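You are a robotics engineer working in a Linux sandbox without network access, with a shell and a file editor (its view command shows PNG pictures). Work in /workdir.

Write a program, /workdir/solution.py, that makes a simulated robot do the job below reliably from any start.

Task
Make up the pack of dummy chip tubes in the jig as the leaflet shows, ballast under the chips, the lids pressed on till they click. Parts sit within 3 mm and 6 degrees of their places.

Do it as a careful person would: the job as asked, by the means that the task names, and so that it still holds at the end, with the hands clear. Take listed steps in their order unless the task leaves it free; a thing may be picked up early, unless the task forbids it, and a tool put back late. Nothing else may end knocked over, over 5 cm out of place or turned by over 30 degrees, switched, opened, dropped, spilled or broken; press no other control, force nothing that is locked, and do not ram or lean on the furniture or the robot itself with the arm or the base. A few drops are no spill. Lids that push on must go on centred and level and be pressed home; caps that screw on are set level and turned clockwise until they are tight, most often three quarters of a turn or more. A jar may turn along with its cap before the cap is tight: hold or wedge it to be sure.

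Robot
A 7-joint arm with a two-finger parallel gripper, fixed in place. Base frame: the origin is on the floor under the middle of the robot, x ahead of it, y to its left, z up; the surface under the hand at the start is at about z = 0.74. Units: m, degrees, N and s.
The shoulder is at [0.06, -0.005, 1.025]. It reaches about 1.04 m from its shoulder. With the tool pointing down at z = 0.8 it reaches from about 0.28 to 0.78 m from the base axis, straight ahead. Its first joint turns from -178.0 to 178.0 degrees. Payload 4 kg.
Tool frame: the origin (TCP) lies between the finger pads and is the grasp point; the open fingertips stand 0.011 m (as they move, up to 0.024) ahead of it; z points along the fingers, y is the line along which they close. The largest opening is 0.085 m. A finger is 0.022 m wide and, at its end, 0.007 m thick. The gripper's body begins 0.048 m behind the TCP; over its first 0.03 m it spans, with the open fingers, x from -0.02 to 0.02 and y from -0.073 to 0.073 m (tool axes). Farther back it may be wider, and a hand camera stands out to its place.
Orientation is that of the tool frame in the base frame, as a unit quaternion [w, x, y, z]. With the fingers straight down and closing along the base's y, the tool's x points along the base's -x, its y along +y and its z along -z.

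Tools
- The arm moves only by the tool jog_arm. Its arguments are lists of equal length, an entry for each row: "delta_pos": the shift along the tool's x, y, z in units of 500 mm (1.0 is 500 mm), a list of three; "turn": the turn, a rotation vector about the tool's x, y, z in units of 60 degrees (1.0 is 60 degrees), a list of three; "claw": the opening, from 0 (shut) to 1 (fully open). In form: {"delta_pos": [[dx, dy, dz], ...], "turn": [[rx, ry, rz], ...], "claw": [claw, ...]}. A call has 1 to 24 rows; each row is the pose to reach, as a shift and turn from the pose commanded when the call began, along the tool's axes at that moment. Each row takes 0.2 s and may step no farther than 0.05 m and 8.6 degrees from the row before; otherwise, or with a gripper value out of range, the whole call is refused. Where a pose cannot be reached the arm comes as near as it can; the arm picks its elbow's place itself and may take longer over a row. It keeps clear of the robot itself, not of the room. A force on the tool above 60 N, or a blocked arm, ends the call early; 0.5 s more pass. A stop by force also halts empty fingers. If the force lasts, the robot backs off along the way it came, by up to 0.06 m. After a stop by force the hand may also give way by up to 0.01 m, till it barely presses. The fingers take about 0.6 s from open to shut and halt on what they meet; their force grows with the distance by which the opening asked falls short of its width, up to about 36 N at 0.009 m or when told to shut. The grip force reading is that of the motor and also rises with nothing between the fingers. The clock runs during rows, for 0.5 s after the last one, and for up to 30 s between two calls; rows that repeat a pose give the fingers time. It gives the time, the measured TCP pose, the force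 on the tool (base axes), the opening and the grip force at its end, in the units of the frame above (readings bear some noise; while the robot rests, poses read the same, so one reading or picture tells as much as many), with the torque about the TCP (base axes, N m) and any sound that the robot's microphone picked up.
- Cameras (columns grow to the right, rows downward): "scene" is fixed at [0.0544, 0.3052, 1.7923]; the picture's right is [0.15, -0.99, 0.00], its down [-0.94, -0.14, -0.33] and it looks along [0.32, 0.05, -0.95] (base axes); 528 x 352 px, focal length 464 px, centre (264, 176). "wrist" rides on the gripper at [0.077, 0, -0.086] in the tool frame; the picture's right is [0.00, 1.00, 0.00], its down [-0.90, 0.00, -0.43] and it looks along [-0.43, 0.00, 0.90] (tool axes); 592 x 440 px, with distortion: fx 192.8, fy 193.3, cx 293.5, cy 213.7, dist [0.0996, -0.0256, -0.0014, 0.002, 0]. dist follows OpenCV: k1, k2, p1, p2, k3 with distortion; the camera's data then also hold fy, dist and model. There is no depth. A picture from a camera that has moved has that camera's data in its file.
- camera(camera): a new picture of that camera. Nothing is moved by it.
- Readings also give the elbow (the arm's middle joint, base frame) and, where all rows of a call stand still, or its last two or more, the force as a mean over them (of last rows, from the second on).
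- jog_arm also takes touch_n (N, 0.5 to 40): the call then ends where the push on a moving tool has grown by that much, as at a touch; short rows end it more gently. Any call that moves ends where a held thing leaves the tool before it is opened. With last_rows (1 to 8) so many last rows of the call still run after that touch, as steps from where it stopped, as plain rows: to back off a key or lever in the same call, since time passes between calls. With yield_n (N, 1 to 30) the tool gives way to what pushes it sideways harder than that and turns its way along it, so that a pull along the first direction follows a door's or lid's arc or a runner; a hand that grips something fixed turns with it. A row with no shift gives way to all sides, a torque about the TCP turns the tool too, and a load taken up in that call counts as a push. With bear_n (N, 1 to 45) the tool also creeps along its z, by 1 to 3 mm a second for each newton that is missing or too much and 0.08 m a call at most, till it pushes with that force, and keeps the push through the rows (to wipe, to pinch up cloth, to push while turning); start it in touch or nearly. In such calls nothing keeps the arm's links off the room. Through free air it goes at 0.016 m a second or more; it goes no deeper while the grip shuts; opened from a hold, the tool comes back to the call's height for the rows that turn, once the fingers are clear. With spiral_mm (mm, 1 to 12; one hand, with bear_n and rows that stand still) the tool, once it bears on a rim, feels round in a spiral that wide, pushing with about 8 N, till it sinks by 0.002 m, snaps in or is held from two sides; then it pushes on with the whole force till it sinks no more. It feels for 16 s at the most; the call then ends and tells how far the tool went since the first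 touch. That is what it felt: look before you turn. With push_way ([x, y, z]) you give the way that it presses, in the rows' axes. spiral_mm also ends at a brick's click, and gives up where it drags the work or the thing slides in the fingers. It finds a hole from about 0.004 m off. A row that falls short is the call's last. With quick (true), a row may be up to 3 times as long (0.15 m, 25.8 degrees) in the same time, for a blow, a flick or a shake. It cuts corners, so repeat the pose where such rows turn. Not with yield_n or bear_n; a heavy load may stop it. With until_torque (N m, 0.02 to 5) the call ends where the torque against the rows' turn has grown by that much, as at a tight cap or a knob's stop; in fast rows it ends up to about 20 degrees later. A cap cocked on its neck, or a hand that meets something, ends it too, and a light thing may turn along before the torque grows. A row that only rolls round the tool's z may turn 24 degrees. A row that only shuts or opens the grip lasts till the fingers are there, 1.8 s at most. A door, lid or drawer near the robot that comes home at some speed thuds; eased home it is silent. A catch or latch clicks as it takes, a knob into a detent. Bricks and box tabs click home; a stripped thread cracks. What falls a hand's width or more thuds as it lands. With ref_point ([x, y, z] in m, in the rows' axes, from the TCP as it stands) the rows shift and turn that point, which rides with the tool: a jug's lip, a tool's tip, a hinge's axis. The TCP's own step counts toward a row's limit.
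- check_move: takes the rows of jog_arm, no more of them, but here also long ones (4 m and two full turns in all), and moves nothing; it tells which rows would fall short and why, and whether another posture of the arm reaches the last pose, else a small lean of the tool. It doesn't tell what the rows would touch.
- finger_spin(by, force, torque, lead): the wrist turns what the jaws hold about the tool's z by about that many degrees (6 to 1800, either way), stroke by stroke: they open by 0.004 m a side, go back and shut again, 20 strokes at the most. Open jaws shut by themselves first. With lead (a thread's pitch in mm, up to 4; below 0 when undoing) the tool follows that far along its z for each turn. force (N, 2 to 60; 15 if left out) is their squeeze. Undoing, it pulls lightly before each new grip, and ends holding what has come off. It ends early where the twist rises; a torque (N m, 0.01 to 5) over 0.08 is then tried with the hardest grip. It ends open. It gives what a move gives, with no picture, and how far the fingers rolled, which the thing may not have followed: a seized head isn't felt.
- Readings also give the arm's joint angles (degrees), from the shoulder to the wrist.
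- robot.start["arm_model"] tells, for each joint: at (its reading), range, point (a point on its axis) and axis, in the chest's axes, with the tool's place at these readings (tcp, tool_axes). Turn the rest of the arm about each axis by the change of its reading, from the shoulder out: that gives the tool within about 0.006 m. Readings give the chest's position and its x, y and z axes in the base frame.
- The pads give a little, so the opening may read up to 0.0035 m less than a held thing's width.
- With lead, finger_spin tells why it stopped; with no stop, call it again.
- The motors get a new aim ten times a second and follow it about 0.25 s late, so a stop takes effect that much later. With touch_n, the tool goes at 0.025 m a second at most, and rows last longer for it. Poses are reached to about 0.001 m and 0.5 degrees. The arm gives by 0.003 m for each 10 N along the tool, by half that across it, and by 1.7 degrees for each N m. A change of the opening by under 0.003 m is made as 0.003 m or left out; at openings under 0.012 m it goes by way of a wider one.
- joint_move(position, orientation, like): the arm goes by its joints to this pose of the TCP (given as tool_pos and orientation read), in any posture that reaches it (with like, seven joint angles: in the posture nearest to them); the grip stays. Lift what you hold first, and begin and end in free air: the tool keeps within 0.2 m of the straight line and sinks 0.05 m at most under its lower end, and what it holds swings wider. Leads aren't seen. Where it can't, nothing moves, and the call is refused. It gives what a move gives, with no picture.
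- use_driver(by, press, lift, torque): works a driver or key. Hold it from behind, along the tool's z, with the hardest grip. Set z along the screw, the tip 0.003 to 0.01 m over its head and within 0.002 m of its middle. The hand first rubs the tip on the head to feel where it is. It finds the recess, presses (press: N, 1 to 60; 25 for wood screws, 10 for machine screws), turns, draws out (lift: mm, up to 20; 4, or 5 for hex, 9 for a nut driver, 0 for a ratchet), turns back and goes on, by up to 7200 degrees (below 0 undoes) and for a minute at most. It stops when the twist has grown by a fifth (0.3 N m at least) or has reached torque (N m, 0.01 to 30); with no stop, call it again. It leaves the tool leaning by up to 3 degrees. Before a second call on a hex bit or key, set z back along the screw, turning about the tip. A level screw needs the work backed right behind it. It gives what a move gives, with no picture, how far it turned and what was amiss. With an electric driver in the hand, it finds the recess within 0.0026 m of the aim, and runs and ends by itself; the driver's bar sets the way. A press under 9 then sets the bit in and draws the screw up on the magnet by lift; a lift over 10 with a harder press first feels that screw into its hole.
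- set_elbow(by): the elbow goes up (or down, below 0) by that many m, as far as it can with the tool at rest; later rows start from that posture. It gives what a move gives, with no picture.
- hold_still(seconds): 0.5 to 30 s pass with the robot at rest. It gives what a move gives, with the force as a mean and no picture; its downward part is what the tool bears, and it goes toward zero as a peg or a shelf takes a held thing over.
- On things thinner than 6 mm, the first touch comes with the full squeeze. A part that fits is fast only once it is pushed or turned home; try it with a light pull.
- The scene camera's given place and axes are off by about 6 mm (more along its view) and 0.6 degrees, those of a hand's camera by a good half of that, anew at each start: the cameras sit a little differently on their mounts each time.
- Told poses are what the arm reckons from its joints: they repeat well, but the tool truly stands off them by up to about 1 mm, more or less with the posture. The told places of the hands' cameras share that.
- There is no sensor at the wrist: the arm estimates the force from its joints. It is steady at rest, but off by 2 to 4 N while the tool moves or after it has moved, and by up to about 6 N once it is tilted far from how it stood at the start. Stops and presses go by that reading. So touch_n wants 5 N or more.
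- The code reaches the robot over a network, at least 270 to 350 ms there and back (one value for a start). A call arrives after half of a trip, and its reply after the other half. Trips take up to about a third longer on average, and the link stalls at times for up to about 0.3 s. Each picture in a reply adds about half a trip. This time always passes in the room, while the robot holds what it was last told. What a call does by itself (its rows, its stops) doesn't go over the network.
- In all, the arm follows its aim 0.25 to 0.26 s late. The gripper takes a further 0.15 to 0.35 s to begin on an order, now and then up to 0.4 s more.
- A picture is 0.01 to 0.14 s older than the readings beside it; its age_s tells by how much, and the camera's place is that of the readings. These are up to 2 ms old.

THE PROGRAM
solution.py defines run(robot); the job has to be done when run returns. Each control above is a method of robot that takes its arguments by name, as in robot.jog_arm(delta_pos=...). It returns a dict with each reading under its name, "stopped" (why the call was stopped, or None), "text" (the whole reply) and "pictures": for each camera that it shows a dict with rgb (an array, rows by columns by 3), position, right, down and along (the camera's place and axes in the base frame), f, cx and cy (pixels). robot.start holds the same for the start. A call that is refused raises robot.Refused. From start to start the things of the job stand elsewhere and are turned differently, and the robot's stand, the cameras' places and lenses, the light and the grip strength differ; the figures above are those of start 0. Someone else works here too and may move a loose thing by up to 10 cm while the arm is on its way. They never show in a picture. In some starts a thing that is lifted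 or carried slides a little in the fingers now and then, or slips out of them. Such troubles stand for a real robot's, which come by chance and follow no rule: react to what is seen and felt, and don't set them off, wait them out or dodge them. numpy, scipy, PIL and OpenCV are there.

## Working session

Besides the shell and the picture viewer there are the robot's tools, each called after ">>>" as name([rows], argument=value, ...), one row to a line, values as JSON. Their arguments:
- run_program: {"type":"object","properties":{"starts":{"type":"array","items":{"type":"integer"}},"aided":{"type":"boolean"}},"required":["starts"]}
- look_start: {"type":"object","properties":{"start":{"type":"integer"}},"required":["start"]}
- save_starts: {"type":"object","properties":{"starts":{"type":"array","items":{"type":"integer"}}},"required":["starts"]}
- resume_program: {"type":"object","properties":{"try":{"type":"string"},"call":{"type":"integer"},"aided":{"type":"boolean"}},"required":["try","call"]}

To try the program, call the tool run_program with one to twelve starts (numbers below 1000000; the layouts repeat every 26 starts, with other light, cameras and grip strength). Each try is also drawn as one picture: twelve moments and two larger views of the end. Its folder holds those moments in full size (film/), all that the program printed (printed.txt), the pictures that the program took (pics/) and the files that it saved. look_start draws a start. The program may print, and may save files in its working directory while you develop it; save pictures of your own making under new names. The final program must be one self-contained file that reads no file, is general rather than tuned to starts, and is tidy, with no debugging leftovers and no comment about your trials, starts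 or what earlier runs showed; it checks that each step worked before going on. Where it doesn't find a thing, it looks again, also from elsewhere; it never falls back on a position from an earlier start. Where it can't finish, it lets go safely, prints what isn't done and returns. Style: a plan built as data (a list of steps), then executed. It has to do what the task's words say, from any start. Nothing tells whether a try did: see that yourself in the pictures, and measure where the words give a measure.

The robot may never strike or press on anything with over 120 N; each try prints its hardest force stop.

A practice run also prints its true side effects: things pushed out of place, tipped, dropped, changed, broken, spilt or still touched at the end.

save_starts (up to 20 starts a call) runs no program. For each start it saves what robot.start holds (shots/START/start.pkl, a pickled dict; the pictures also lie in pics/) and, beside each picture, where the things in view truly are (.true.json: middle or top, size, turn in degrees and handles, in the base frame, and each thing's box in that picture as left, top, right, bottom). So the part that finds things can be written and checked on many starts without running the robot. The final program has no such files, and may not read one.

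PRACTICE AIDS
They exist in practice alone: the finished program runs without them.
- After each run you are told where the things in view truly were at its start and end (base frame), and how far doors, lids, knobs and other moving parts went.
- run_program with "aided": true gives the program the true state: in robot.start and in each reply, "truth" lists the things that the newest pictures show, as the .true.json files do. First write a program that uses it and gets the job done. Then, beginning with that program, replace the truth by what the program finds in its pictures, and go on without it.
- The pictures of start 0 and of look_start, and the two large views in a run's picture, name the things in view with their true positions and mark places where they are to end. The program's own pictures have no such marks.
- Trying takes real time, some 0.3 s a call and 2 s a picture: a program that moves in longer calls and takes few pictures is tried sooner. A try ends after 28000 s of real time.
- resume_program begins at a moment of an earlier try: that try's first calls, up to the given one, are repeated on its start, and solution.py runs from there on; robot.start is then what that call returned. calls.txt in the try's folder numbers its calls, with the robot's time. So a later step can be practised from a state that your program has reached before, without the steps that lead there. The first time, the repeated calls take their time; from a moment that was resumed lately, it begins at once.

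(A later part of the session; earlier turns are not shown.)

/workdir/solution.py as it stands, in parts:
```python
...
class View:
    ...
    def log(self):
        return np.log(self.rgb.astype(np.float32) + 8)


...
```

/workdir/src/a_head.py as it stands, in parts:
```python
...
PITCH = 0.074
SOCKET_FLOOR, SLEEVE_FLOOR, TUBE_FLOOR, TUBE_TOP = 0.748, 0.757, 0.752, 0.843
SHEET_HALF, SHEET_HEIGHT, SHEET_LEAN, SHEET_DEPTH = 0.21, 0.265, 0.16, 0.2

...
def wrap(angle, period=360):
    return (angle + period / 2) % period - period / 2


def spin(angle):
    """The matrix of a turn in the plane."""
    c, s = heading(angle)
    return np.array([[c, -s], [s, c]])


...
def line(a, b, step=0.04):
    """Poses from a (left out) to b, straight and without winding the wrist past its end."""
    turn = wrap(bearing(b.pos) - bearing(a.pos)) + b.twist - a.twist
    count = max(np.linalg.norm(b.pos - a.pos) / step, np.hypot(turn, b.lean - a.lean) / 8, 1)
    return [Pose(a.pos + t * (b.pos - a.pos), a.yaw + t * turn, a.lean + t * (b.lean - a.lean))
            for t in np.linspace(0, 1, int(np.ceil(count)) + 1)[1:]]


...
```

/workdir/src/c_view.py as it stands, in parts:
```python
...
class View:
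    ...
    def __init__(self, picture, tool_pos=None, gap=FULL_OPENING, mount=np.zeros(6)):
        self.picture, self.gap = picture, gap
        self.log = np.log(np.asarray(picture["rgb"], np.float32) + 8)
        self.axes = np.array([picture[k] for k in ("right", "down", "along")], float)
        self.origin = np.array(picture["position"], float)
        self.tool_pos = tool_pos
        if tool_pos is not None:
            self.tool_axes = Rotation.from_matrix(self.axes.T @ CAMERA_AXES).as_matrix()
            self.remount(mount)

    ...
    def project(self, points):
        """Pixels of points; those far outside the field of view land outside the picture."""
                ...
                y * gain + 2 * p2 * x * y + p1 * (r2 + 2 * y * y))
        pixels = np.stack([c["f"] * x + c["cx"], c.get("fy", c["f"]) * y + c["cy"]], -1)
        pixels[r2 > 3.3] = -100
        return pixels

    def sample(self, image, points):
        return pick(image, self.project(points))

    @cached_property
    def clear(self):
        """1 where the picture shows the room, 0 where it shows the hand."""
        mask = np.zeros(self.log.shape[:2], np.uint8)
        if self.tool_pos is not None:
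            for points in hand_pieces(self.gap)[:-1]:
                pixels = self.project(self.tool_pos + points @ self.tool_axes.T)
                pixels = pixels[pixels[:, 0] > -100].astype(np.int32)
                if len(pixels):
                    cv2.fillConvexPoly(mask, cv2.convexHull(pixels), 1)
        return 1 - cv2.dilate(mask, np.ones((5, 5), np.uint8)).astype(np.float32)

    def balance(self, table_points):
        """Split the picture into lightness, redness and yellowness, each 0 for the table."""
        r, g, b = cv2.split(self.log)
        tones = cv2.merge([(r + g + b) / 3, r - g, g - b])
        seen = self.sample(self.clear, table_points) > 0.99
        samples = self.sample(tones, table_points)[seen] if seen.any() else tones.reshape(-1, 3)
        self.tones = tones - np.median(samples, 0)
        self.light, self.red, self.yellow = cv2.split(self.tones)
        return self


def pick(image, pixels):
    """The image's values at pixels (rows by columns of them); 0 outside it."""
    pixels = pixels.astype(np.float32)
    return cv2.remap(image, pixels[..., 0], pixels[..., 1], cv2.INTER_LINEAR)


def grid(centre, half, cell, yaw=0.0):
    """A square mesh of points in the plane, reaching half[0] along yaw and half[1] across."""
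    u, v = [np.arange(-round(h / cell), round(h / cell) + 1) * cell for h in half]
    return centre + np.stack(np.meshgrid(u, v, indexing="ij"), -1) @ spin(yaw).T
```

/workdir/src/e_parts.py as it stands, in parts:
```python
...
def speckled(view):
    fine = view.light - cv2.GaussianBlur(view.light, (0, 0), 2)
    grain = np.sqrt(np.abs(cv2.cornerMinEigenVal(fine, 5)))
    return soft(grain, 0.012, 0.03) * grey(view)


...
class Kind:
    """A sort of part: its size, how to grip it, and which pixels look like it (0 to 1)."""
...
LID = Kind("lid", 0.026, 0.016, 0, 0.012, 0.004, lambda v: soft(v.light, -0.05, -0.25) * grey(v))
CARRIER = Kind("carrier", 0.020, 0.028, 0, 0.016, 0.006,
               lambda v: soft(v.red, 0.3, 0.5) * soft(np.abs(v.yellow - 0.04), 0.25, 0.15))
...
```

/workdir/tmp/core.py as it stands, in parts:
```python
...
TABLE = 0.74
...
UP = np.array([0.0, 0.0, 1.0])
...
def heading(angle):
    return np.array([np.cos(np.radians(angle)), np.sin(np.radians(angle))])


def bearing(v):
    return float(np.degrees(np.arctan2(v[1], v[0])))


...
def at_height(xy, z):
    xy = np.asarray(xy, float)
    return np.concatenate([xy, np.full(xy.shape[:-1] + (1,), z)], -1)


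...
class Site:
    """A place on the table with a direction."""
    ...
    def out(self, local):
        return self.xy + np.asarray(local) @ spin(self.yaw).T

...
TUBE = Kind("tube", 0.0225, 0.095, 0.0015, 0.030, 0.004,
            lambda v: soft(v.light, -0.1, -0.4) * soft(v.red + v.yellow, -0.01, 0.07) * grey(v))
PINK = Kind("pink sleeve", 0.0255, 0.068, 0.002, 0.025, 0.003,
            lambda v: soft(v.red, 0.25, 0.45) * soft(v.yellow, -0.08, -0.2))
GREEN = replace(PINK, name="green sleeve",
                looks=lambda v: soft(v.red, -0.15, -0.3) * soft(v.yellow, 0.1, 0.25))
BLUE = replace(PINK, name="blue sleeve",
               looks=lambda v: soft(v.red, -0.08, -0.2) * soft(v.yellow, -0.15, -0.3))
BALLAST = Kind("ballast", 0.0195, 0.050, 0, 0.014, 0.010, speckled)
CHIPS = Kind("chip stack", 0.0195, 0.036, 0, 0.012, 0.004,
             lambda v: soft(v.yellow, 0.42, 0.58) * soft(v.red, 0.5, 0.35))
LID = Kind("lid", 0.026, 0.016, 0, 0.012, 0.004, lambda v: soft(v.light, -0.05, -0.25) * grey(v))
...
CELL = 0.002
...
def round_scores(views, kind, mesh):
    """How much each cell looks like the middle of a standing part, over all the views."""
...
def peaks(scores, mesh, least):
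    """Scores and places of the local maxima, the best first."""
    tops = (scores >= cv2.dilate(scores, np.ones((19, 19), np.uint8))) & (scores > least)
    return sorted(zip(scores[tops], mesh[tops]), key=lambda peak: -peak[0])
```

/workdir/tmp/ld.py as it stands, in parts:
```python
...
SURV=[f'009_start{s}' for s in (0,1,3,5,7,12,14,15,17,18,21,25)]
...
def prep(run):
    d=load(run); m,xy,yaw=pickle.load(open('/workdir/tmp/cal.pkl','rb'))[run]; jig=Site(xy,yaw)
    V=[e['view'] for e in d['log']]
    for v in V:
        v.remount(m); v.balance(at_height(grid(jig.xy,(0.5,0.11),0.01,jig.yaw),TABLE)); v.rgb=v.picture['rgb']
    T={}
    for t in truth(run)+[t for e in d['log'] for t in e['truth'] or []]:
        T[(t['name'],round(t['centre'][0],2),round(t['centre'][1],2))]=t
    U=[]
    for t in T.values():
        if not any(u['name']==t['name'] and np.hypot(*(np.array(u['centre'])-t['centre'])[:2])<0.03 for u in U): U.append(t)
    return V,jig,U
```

```bash
cd /workdir && cat > src/f_fit.py <<'E'

# ---------------------------------------------------------------- fitting outlines

def arc(radius, z, angles):
    return at_height(radius * heading(np.asarray(angles, float)).T, z)


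def can_edges(kind, eye):
    """Curves that a round part shows to an eye, both given from the middle of its foot."""
    facing, away = bearing(eye), np.linalg.norm(eye[:2])
    foot_radius = 0.0255 if kind is TUBE else kind.radius
    around = np.arange(0, 361, 7.5)
    curves = [arc(kind.radius, kind.height, around)]
    if kind.wall:
        curves.append(arc(kind.radius - kind.wall, kind.height, around))
    if away > 1.5 * kind.radius:
        half = np.degrees(np.arccos(kind.radius / away))
        curves.append(arc(foot_radius, 0, facing + np.linspace(-half, half, 20)))
        heights = np.arange(0.004, kind.height, 0.005)
        curves += [arc(kind.radius, 0, [facing + side]) + np.outer(heights, UP) for side in (-half, half)]
    return curves


def fit_edges(views, curves_in, place, reach):
    """Fit a pose to the edges in the views; gives the pose and the share of edges that match.

    curves_in(view) gives curves in the thing's own frame, place(points, pose) takes them to the
    base frame, and each number of the pose is searched within its reach about 0.
    """
    reach, pose = np.array(reach, float), np.zeros(len(reach))
    lattice = np.stack(np.meshgrid(*[np.linspace(-1, 1, 21)] * len(reach)), -1).reshape(-1, len(reach))
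    offsets = np.arange(-120, 121) / 4
    for span in (reach, reach / 4, reach / 16):
        profiles, slopes = [], []
        for view in views:
            curves = curves_in(view)
            points = np.concatenate([(c[1:] + c[:-1]) / 2 for c in curves])
            along = np.concatenate([c[1:] - c[:-1] for c in curves])
            pixels = view.project(place(points, pose))
            tangent = view.project(place(points + along / 4, pose)) - pixels
            normal = tangent[:, ::-1] * (1, -1) / (np.linalg.norm(tangent, axis=1)[:, None] + 1e-9)
            lines = pixels[:, None] + offsets[:, None] * normal[:, None]
            du, dv = [pick(image, lines) for image in view.slopes]
            across = np.linalg.norm(du * normal[:, None, :1] + dv * normal[:, None, 1:], axis=-1)
            steepest = np.sqrt((du ** 2 + dv ** 2).sum(-1))
            nearby = cv2.dilate(steepest.astype(np.float32), np.ones((1, 17), np.uint8))
            shown = pick(view.clear, pixels[None])[0] > 0.5
            profiles.append(((across / (nearby + 1.5)) ** 3)[shown])
            slopes.append(np.stack([((view.project(place(points, pose + step)) - pixels) * normal).sum(1)
                                    for step in np.diag(span / 10)], 1)[shown] * 10)
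        profiles, slopes = np.concatenate(profiles), np.concatenate(slopes)
        if len(profiles) < 15:
            return pose, 0.0
        where = np.stack(np.broadcast_arrays(lattice @ slopes.T * 4 + 120, np.arange(len(slopes))), -1)
        scores = pick(profiles.astype(np.float32), where).mean(1)
        pose = pose + span * lattice[scores.argmax()]
    return pose, float(scores.max())


def fit_standing(views, kind, xy, reach=0.006):
    foot = at_height(xy, TABLE)
    shift, match = fit_edges(views, lambda view: can_edges(kind, view.origin - foot),
                             lambda points, pose: points + foot + at_height(pose, 0), [reach, reach])
    return xy + shift, match
E
python3 - <<'E'
s=open('/workdir/src/c_view.py').read()
s=s.replace('''        self.log = np.log(np.asarray(picture["rgb"], np.float32) + 8)
''','''        self.rgb = np.asarray(picture["rgb"], np.float32)
        self.log = np.log(self.rgb + 8)
''')
s=s.replace('''    def balance(self''','''    @cached_property
    def slopes(self):
        return [cv2.Sobel(self.rgb, -1, *order) / 8 for order in ((1, 0), (0, 1))]

    def balance(self''')
open('/workdir/src/c_view.py','w').write(s)
s=open('/workdir/tmp/ld.py').read().replace("; v.rgb=v.picture['rgb']","");open('/workdir/tmp/ld.py','w').write(s)
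E
cat > tmp/t_det.py <<'E'
from ld import *
NAMES={TUBE:'plain tube',PINK:'pink sleeve',GREEN:'green sleeve',BLUE:'blue sleeve',BALLAST:'ballast weight',CHIPS:'fake chip stack',LID:'tube lid'}
import collections; E=collections.defaultdict(list)
for run in SURV:
    V,jig,T=prep(run); t0=time.time(); mesh=grid(jig.xy,(0.56,0.32),CELL,jig.yaw); out=[]
    for k,n in NAMES.items():
        P=peaks(round_scores(V,k,mesh),mesh,0.15)[:7]; tt=[np.array(t['centre'][:2]) for t in T if t['name']==n]
        Q=[]
        for s,p in P:
            near=sorted([v for v in V if v.sample(v.clear,at_height([[p]],TABLE+k.height))>0.9],key=lambda v:np.linalg.norm(v.origin-at_height(p,TABLE)))[:4]
            q,m=fit_standing(near,k,p,0.008); Q.append((s,m,q))
        tr=[max([(m,s,tuple(p-c)) for s,m,p in Q if np.linalg.norm(p-c)<0.01]+[(0,0,(0,0))]) for c in tt]
        E[k.name]+=[t[2] for t in tr]
        fa=max([(m,s) for s,m,p in Q if min(np.linalg.norm(p-c) for c in tt)>=0.01]+[(0,0)])
        out.append('%s %.2f(%.2f)/%.2f(%.2f)'%(k.name[:4],*min(tr)[:2],*fa))
    print(run[9:],'%.1fs'%(time.time()-t0),' | '.join(out[:2]+out[4:]))
for k,e in E.items(): e=np.array(e)*1000; print(k,e.mean(0),e.std(0),abs(e).max(0))
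E
cd tmp && python3 t_det.py
```

```text
0 6.3s tube 0.31(0.49)/0.16(0.18) | pink 0.45(0.69)/0.00(0.00) | ball 0.25(0.61)/0.26(0.30) | chip 0.57(0.78)/0.19(0.20) | lid 0.53(0.73)/0.23(0.19)
1 6.2s tube 0.29(0.49)/0.27(0.24) | pink 0.40(0.71)/0.00(0.00) | ball 0.32(0.72)/0.19(0.22) | chip 0.60(0.68)/0.24(0.24) | lid 0.53(0.56)/0.26(0.28)
3 6.6s tube 0.32(0.57)/0.19(0.37) | pink 0.42(0.73)/0.00(0.00) | ball 0.32(0.60)/0.12(0.43) | chip 0.57(0.75)/0.18(0.21) | lid 0.52(0.78)/0.31(0.27)
5 7.6s tube 0.29(0.54)/0.15(0.36) | pink 0.45(0.77)/0.00(0.00) | ball 0.36(0.61)/0.22(0.27) | chip 0.57(0.77)/0.25(0.19) | lid 0.48(0.64)/0.26(0.31)
7 6.9s tube 0.33(0.49)/0.18(0.34) | pink 0.45(0.81)/0.00(0.00) | ball 0.32(0.65)/0.15(0.27) | chip 0.52(0.72)/0.22(0.21) | lid 0.51(0.75)/0.40(0.26)
12 7.1s tube 0.32(0.59)/0.18(0.16) | pink 0.45(0.76)/0.00(0.00) | ball 0.29(0.64)/0.15(0.25) | chip 0.57(0.77)/0.23(0.16) | lid 0.56(0.60)/0.26(0.27)
14 7.1s tube 0.32(0.30)/0.19(0.16) | pink 0.41(0.78)/0.00(0.00) | ball 0.27(0.63)/0.25(0.36) | chip 0.56(0.77)/0.22(0.27) | lid 0.55(0.72)/0.24(0.28)
15 6.8s tube 0.33(0.66)/0.13(0.19) | pink 0.43(0.70)/0.00(0.00) | ball 0.30(0.60)/0.18(0.26) | chip 0.52(0.78)/0.15(0.15) | lid 0.49(0.66)/0.30(0.32)
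17 6.8s tube 0.31(0.54)/0.14(0.20) | pink 0.43(0.70)/0.00(0.00) | ball 0.32(0.61)/0.21(0.24) | chip 0.55(0.75)/0.18(0.17) | lid 0.51(0.73)/0.28(0.26)
18 6.6s tube 0.33(0.45)/0.20(0.30) | pink 0.42(0.78)/0.00(0.00) | ball 0.27(0.69)/0.24(0.38) | chip 0.52(0.59)/0.18(0.17) | lid 0.52(0.77)/0.31(0.23)
21 7.0s tube 0.29(0.42)/0.20(0.38) | pink 0.48(0.77)/0.00(0.00) | ball 0.00(0.00)/0.29(0.25) | chip 0.58(0.79)/0.19(0.22) | lid 0.49(0.65)/0.32(0.28)
25 6.5s tube 0.32(0.33)/0.12(0.34) | pink 0.39(0.78)/0.00(0.00) | ball 0.27(0.66)/0.12(0.36) | chip 0.51(0.74)/0.19(0.20) | lid 0.52(0.77)/0.23(0.18)
tube [-0.847  0.288] [1.181 1.141] [3.822 2.79 ]
pink sleeve [-1.124  0.153] [0.793 0.93 ] [2.617 1.659]
green sleeve [-0.63   0.022] [0.924 1.026] [2.236 1.383]
blue sleeve [-1.191  0.257] [0.918 0.938] [3.088 1.692]
ballast [-0.14  -0.517] [0.674 0.868] [1.634 2.686]
chip stack [-0.447 -0.031] [0.836 0.779] [3.481 1.524]
lid [ 0.049 -0.622] [0.784 0.834] [2.165 2.371]
```

```bash
cd /workdir && cat > tmp/v2.py <<'E'
from ld import *
NAMES={TUBE:'plain tube',PINK:'pink sleeve',GREEN:'green sleeve',BLUE:'blue sleeve',CHIPS:'fake chip stack',LID:'tube lid'}
import collections; E=collections.defaultdict(list)
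for run in SURV:
    V,jig,T=prep(run)
    for k,n in NAMES.items():
        for t in T:
            if t['name']!=n: continue
            p=np.array(t['centre'][:2]); foot=at_height(p,TABLE)
            near=[v for v in V if v.sample(v.clear,at_height([[p]],TABLE+k.height))>0.9 and np.linalg.norm(v.origin-foot)<0.4]
            if len(near)<5: continue
            s,m=fit_edges(near,lambda v:can_edges(k,v.origin-foot),lambda P,x:P+foot+x,[0.005]*3)
            E[k.name].append(np.r_[s*1000,m])
for k,e in E.items(): e=np.array(e); print(k,len(e),np.median(e,0),e.std(0))
E
cd tmp && python3 v2.py; cat ../runs/006_start0/printed.txt | head -30
```

```text
chip stack 5 [ 0.     0.375 -0.875  0.591] [0.245 0.583 0.408 0.016]
lid 5 [0.    0.    0.25  0.569] [0.451 0.322 0.579 0.025]
pink sleeve 2 [-0.25   0.688  1.563  0.479] [0.25  0.688 0.063 0.002]
tube 2 [-0.437 -0.25   1.875  0.391] [0.312 0.375 0.5   0.019]
blue sleeve 1 [ 0.125 -0.75   1.75   0.445] [0. 0. 0. 0.]
green sleeve 1 [ 0.   -0.75  2.    0.43] [0. 0. 0. 0.]
== pick (0.437, 0.474) 0.095
t1.2 [0.4665, 0.2139, 0.9602] err [0.  0.2 0.2] [0. 0. 0.] F [-0.7, 0.4, -0.1] [-0.2, -0.14, -0.18] op 0.0851 0.1 [5.0, 29.1, -34.7, 90.1, 17.6, 66.3, 136.6] None {}
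t4.2 [0.4383, 0.4743, 0.9601] err [ 1.5 -0.7  0.1] [-0.11  0.04 -0.03] F [-0.2, -0.6, -1.7] [0.12, 0.12, -0.05] op 0.0631 0.0 [42.6, 46.8, -21.4, 54.1, 15.7, 81.6, 74.9] None {}
t6.5 [0.4368, 0.4752, 0.8776] err [0.  0.2 0.5] [-0.11  0.04 -0.03] F [-0.9, 1.5, 0.2] [-0.33, -0.16, 0.03] op 0.0631 0.0 [42.2, 50.4, -20.8, 62.6, 17.0, 69.8, 73.1] None {}
shot 0 above [ 76.2  -0.6 -87.2]
t8.7 [0.4367, 0.4752, 0.8269] err [-0.1  0.2 -0.2] [-0.21  0.09 -0.03] F [0.1, 0.2, -0.7] [-0.12, 0.08, -0.1] op 0.0631 0.0 [42.2, 53.7, -20.1, 65.9, 18.1, 63.6, 72.2] None {}
t10.2 [0.4367, 0.4753, 0.8275] err [-0.1  0.3  0.4] [-0.11  0.04 -0.03] F [0.4, 0.3, -0.5] [-0.1, 0.08, -0.1] op 0.0631 0.1 [42.2, 53.6, -20.1, 65.9, 18.1, 63.5, 72.2] None {'mean force': [0.26, 0.42, -0.48]}
t11.8 [0.4367, 0.4753, 0.8274] err [-0.2  0.6  0.7] [-0.11  0.04 -0.03] F [0.3, 0.5, -0.4] [-0.13, 0.05, -0.11] op 0.0631 0.0 [42.2, 53.6, -20.1, 65.9, 18.1, 63.5, 72.2] None {'mean force': [0.29, 0.42, -0.54]}
t13.2 [0.4367, 0.4753, 0.8274] err [-0.2  0.6  0.7] [-0.11  0.04 -0.03] F [0.3, 0.5, -0.5] [-0.15, 0.05, -0.1] op 0.0631 0.1 [42.2, 53.6, -20.1, 65.9, 18.1, 63.5, 72.2] None {'mean force': [0.26, 0.45, -0.54]}
t14.7 [0.4373, 0.474, 0.8266] err [ 0.3 -0.4  0.3] [-0.11  0.04 -0.03] F [-1.1, -1.0, 0.0] [0.07, -0.04, -0.01] op 0.0631 0.0 [42.1, 53.6, -20.1, 66.2, 18.1, 63.3, 72.2] None {'mean force': [-1.21, -1.12, 0.06]}
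t16.4 [0.4373, 0.474, 0.8267] err [ 0.3 -0.4  0.4] [-0.11  0.04 -0.03] F [-1.4, -0.6, 0.3] [0.02, -0.1, 0.02] op 0.0448 11.0 [42.1, 53.6, -20.1, 66.1, 18.1, 63.3, 72.2] None {'mean force': [-1.35, -0.83, 0.17]}
t17.7 [0.4373, 0.474, 0.8267] err [ 0.3 -0.4  0.4] [-0.11  0.04 -0.03] F [-1.5, -0.4, 0.4] [-0.01, -0.12, 0.03] op 0.0448 10.6 [42.1, 53.6, -20.1, 66.1, 18.1, 63.3, 72.2] None {'mean force': [-1.39, -0.59, 0.28]}
shot 1 gripped [ 76.4  -0.6 -86.8]
t19.8 [0.437, 0.4749, 0.8472] err [ 0.2 -0.1  0.1] [-0.11  0.04 -0.03] F [-0.2, -0.3, -0.9] [0.1, -0.05, -0.19] op 0.0448 11.4 [42.1, 52.3, -20.5, 64.8, 17.7, 65.9, 72.5] None {}
t21.6 [0.4368, 0.4755, 0.97] err [0.  0.5 0. ] [-0.21  0.09 -0.03] F [0.8, 1.4, -1.6] [-0.14, 0.19, 0.09] op 0.0448 11.3 [42.8, 46.7, -21.9, 52.6, 15.9, 83.4, 74.9] None {}
shot 2 lifted [ 75.7  -0.4 -87.8]
== place [0.3982655  0.40351715]
t23.6 [0.3983, 0.4036, 0.9708] err [0.  0.1 0.8] [-0.04 -0.11  0.07] F [-1.6, 0.7, -0.7] [-0.14, -0.21, 0.11] op 0.0448 11.0 [36.6, 35.1, -23.9, 74.7, 14.2, 73.1, 74.3] None {}
shot 3 high [ 76.2  -0.4 -86.6]
t25.6 [0.3987, 0.4042, 0.8514] err [0.4 0.7 0.3] [ 0.02 -0.26  0.07] F [-0.6, -0.3, -1.9] [-0.04, -0.02, -0.04] op 0.0448 10.6 [38.1, 42.3, -20.4, 85.2, 16.7, 55.3, 71.9] None {}
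t27.2 [0.3983, 0.4037, 0.8511] err [0.  0.2 0. ] [ 0.11 -0.04 -0.08] F [-0.7, -0.4, -2.4] [0.17, -0.12, -0.05] op 0.0448 11.3 [38.0, 42.3, -20.4, 85.2, 16.6, 55.4, 71.9] None {'mean force': [-0.57, -0.41, -2.38]}
shot 4 hover [ 76.3  -0.6 -86.9]
t30.4 [0.3988, 0.4039, 0.8342] err [0.5 0.4 5.1] [-0.04 -0.11 -0.08] F [0.6, 0.2, -0.4] [0.0, 0.17, -0.1] op 0.0448 11.0 [38.2, 43.8, -20.0, 86.0, 17.3, 53.3, 71.4] stopped in row 6: the force on the tool changed by as much as was asked; the commanded pose now lies on the row's line, as far along as the tool got {'stopped in row 6': "the force on the tool changed by as much as was asked; the commanded pose now lies on the row's line, as far along as the tool got"}
time_s: 30.4
tool_pos: [0.3988, 0.4039, 0.8342]
orientation: [0.001, 0.384, 0.923, 0.0]
wrist_force: [0.6, 0.2, -0.4]
moment: [0.0, 0.17, -0.1]
opening: 0.0448
gripper_force: 11.0
```

```bash
cd /workdir && cat > tmp/v1.py <<'E'
from ld import *
ims=[]
for run,idx in (('009_start3',(1,5)),('009_start12',(3,5))):
    V,jig,T=prep(run); t=[t for t in T if 'carrier' in t['name']][0]
    for i in idx:
        v=V[i]; mesh=grid(np.array(t['centre'][:2]),(0.12,0.045),0.00025,t['yaw'])
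        im=v.sample(v.rgb,at_height(mesh,0.744))[...,::-1].transpose(1,0,2).astype(np.uint8).copy()
        for u in (-0.074,0,0.074): cv2.circle(im,(int(480+u*4000),180),96,(0,255,0),1)
        for u in (-0.075,0.075): cv2.circle(im,(int(480+u*4000),180),116,(255,0,0),1)
        cv2.rectangle(im,(480-416,180-116),(480+416,180+116),(255,0,0),1)
        ims.append(im)
cv2.imwrite('/workdir/tmp/a.png',np.vstack([np.hstack(ims[:2]),np.hstack(ims[2:])]))
E
cd tmp && python3 v1.py
```

```text
(no output)
```

View /workdir/tmp/a.png

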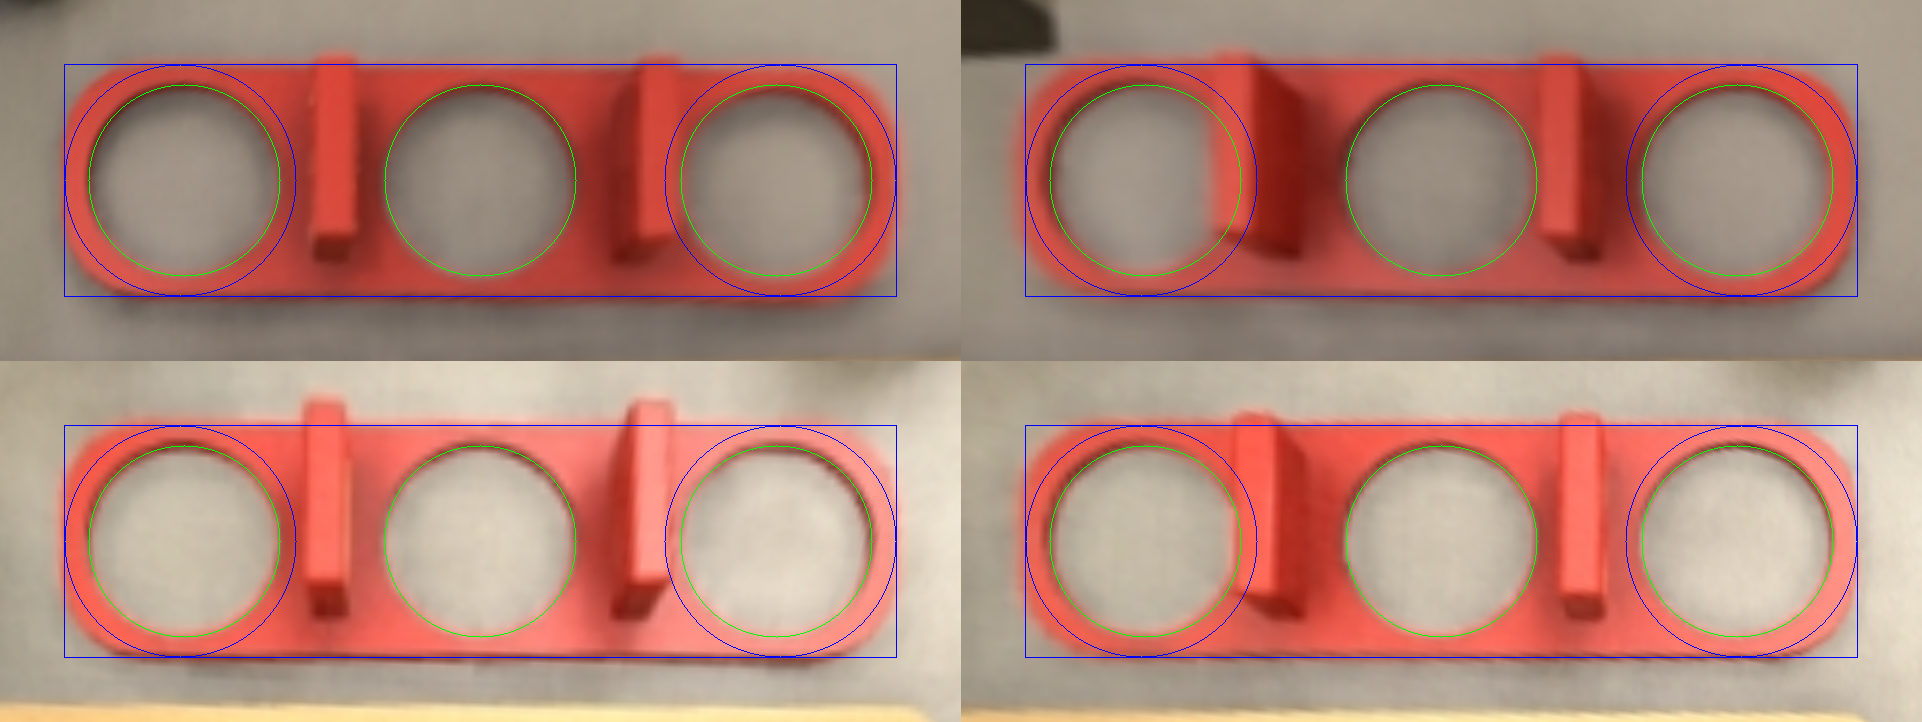

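```bash
cd /workdir && cat >> src/e_parts.py <<'E'


def spot_carrier(views, mesh, yaw):
    """The score, place and direction of the best match of the carrier's plate."""
    total, weights = 0.0, 0.3
    for view in views:
        pixels = view.project(at_height(mesh, TABLE + PLATE))
        weight = pick(view.clear, pixels)
        total, weights = total + weight * pick(CARRIER.looks(view), pixels), weights + weight
    matches = []
    for turn in range(0, 180, 3):
        local = np.abs(grid(np.zeros(2), (0.12, 0.12), CELL) @ spin(turn))
        hole = np.hypot(np.minimum(local[..., 0], np.abs(local[..., 0] - PITCH)), local[..., 1]) < HOLE
        plate = (local < CARRIER_HALF).all(-1) & ~hole
        air = (local < np.add(CARRIER_HALF, 0.01)).all(-1) & ~plate
        scores = cv2.filter2D(total / weights, -1, plate / plate.sum() - air / air.sum())
        matches.append((scores.max(), mesh.reshape(-1, 2)[scores.argmax()], yaw + turn))
    return max(matches, key=lambda match: match[0])


def spot_sheet(views, jig):
    """The middle of the leaflet's foot, which stands behind the jig and leans away from it."""
    def step_up(inside, outside):
        total, weights = 0.0, 1.0
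        for view in views:
            a, b = view.project(inside), view.project(outside)
            weight = pick(view.clear, a) * pick(view.clear, b)
            total = total + weight * np.clip(pick(view.light, a) - pick(view.light, b), -0.2, 0.2)
            weights = weights + weight
        return (total / weights).mean(1)

    def on_sheet(site, u, rise):
        u, rise = np.broadcast_arrays(u, rise)
        xy = site.out(np.stack([u, -rise * SHEET_LEAN / SHEET_HEIGHT], -1))
        return np.concatenate([xy, TABLE + rise[..., None]], -1)

    u = np.linspace(-0.13, 0.13, 27)
    sites = [Site(jig.out([0, -back]), jig.yaw + turn)
             for back in np.arange(0.07, 0.3, 0.003) for turn in np.arange(-18, 19, 1.5)]
    foot = sites[step_up(np.array([on_sheet(site, u, 0.004) for site in sites]),
                         np.array([at_height(site.out(np.c_[u, 0 * u + 0.004]), TABLE)
                                   for site in sites])).argmax()]
    shifts, rise = np.arange(-0.2, 0.2, 0.003)[:, None], np.linspace(0.005, 0.12, 24)
    sides = sum(step_up(on_sheet(foot, shifts + side * (SHEET_HALF - 0.004), rise),
                        on_sheet(foot, shifts + side * (SHEET_HALF + 0.004), rise)) for side in (1, -1))
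    return Site(foot.out([shifts[sides.argmax(), 0], 0]), foot.yaw)


def bare_table(views, mesh):
    """Which cells show plain table in at least one view."""
    bare = np.zeros(mesh.shape[:2], bool)
    for view in views:
        plain = (np.abs(view.light) < 0.33) & (np.hypot(view.red, view.yellow) < 0.07)
        plain = cv2.medianBlur((plain * view.clear * (1 - speckled(view))).astype(np.float32), 5)
        bare |= view.sample(plain, at_height(mesh, TABLE)) > 0.9
    return bare
E
python3 - <<'E'
s=open('/workdir/src/a_head.py').read()
s=s.replace("SHEET_HALF,","CARRIER_HALF, PLATE, HOLE, RIB_HALF = (0.104, 0.029), 0.004, 0.024, (0.005, 0.02)\nSHEET_HALF,",1)
open('/workdir/src/a_head.py','w').write(s)
s=open('/workdir/src/e_parts.py').read()
s=s.replace('Kind("carrier", 0.020, 0.028, 0, 0.016, 0.006','Kind("carrier", RIB_HALF[0], 0.028, 0, 0.014, 0.006')
open('/workdir/src/e_parts.py','w').write(s)
E
cat > tmp/v1.py <<'E'
from ld import *
ims=[]
for run in SURV:
    V,jig,T=prep(run); mesh=grid(jig.xy,(0.56,0.32),CELL,jig.yaw)
    t0=time.time(); sh=spot_sheet(V[:6],jig); sh2=spot_sheet(V,jig); t1=time.time(); c=spot_carrier(V,mesh,jig.yaw); t=[t for t in T if 'carrier' in t['name']][0]
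    print(run,jig.local(sh.xy),round(sh.yaw-jig.yaw,1),jig.local(sh2.xy),round(sh2.yaw-jig.yaw,1),'carrier %.2f'%c[0],(c[1]-t['centre'][:2])*1000,round(wrap(c[2]-t['yaw'],180)),'%.1f %.1f'%(t1-t0,time.time()-t1))
    b=bare_table(V,mesh); im=np.dstack([b*200]*3).astype(np.uint8).transpose(1,0,2).copy()
    P=((jig.local(sh2.out([[-0.21,0],[0.21,0]]))+(0.56,0.32))/CELL).astype(int); cv2.line(im,tuple(P[0]),tuple(P[1]),(0,0,255),2)
    ims.append(im[:,::-1])
cv2.imwrite('/workdir/tmp/a.png',np.vstack([np.hstack(ims[i:i+3]) for i in range(0,12,3)]))
E
cd tmp && python3 v1.py
```

```text
009_start0 [ 0.001 -0.139] 0.0 [ 0.01  -0.139] 0.0 carrier 0.80 [ 0.316 -1.316] 0 0.3 0.8
009_start1 [-0.029 -0.182] 7.5 [-0.029 -0.179] 7.5 carrier 0.81 [-0.367 -0.291] 0 0.3 0.7
009_start3 [ 0.025 -0.165] 9.0 [ 0.025 -0.162] 9.0 carrier 0.79 [-0.281  0.264] -1 0.3 0.7
009_start5 [ 0.001 -0.16 ] 1.5 [ 0.01  -0.157] 1.5 carrier 0.81 [0.413 0.753] 0 0.3 0.7
009_start7 [-0.023 -0.176] -6.0 [-0.02  -0.176] -6.0 carrier 0.77 [-2.48  0.36] -1 0.3 0.7
009_start12 [-0.005 -0.19 ] -1.5 [ 0.001 -0.187] -1.5 carrier 0.80 [-0.634  0.448] 0 0.3 0.7
009_start14 [-0.083 -0.165] 1.5 [-0.089 -0.168] 3.0 carrier 0.80 [ 0.394 -2.353] 0 0.3 0.7
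009_start15 [-0.086 -0.184] 6.0 [-0.089 -0.184] 6.0 carrier 0.77 [-0.252 -1.033] -1 0.3 0.7
009_start17 [ 0.034 -0.17 ] 9.0 [ 0.04  -0.166] 9.0 carrier 0.79 [-2.125 -1.171] 1 0.3 0.7
009_start18 [-0.023 -0.149] 3.0 [-0.023 -0.149] 3.0 carrier 0.78 [ 0.572 -1.971] 0 0.3 0.7
009_start21 [ 0.046 -0.159] 1.5 [ 0.046 -0.159] 1.5 carrier 0.76 [1.027 0.667] 2 0.3 0.7
009_start25 [-0.074 -0.153] 1.5 [-0.077 -0.15 ] 1.5 carrier 0.78 [-1.713 -0.545] -1 0.3 0.7
```

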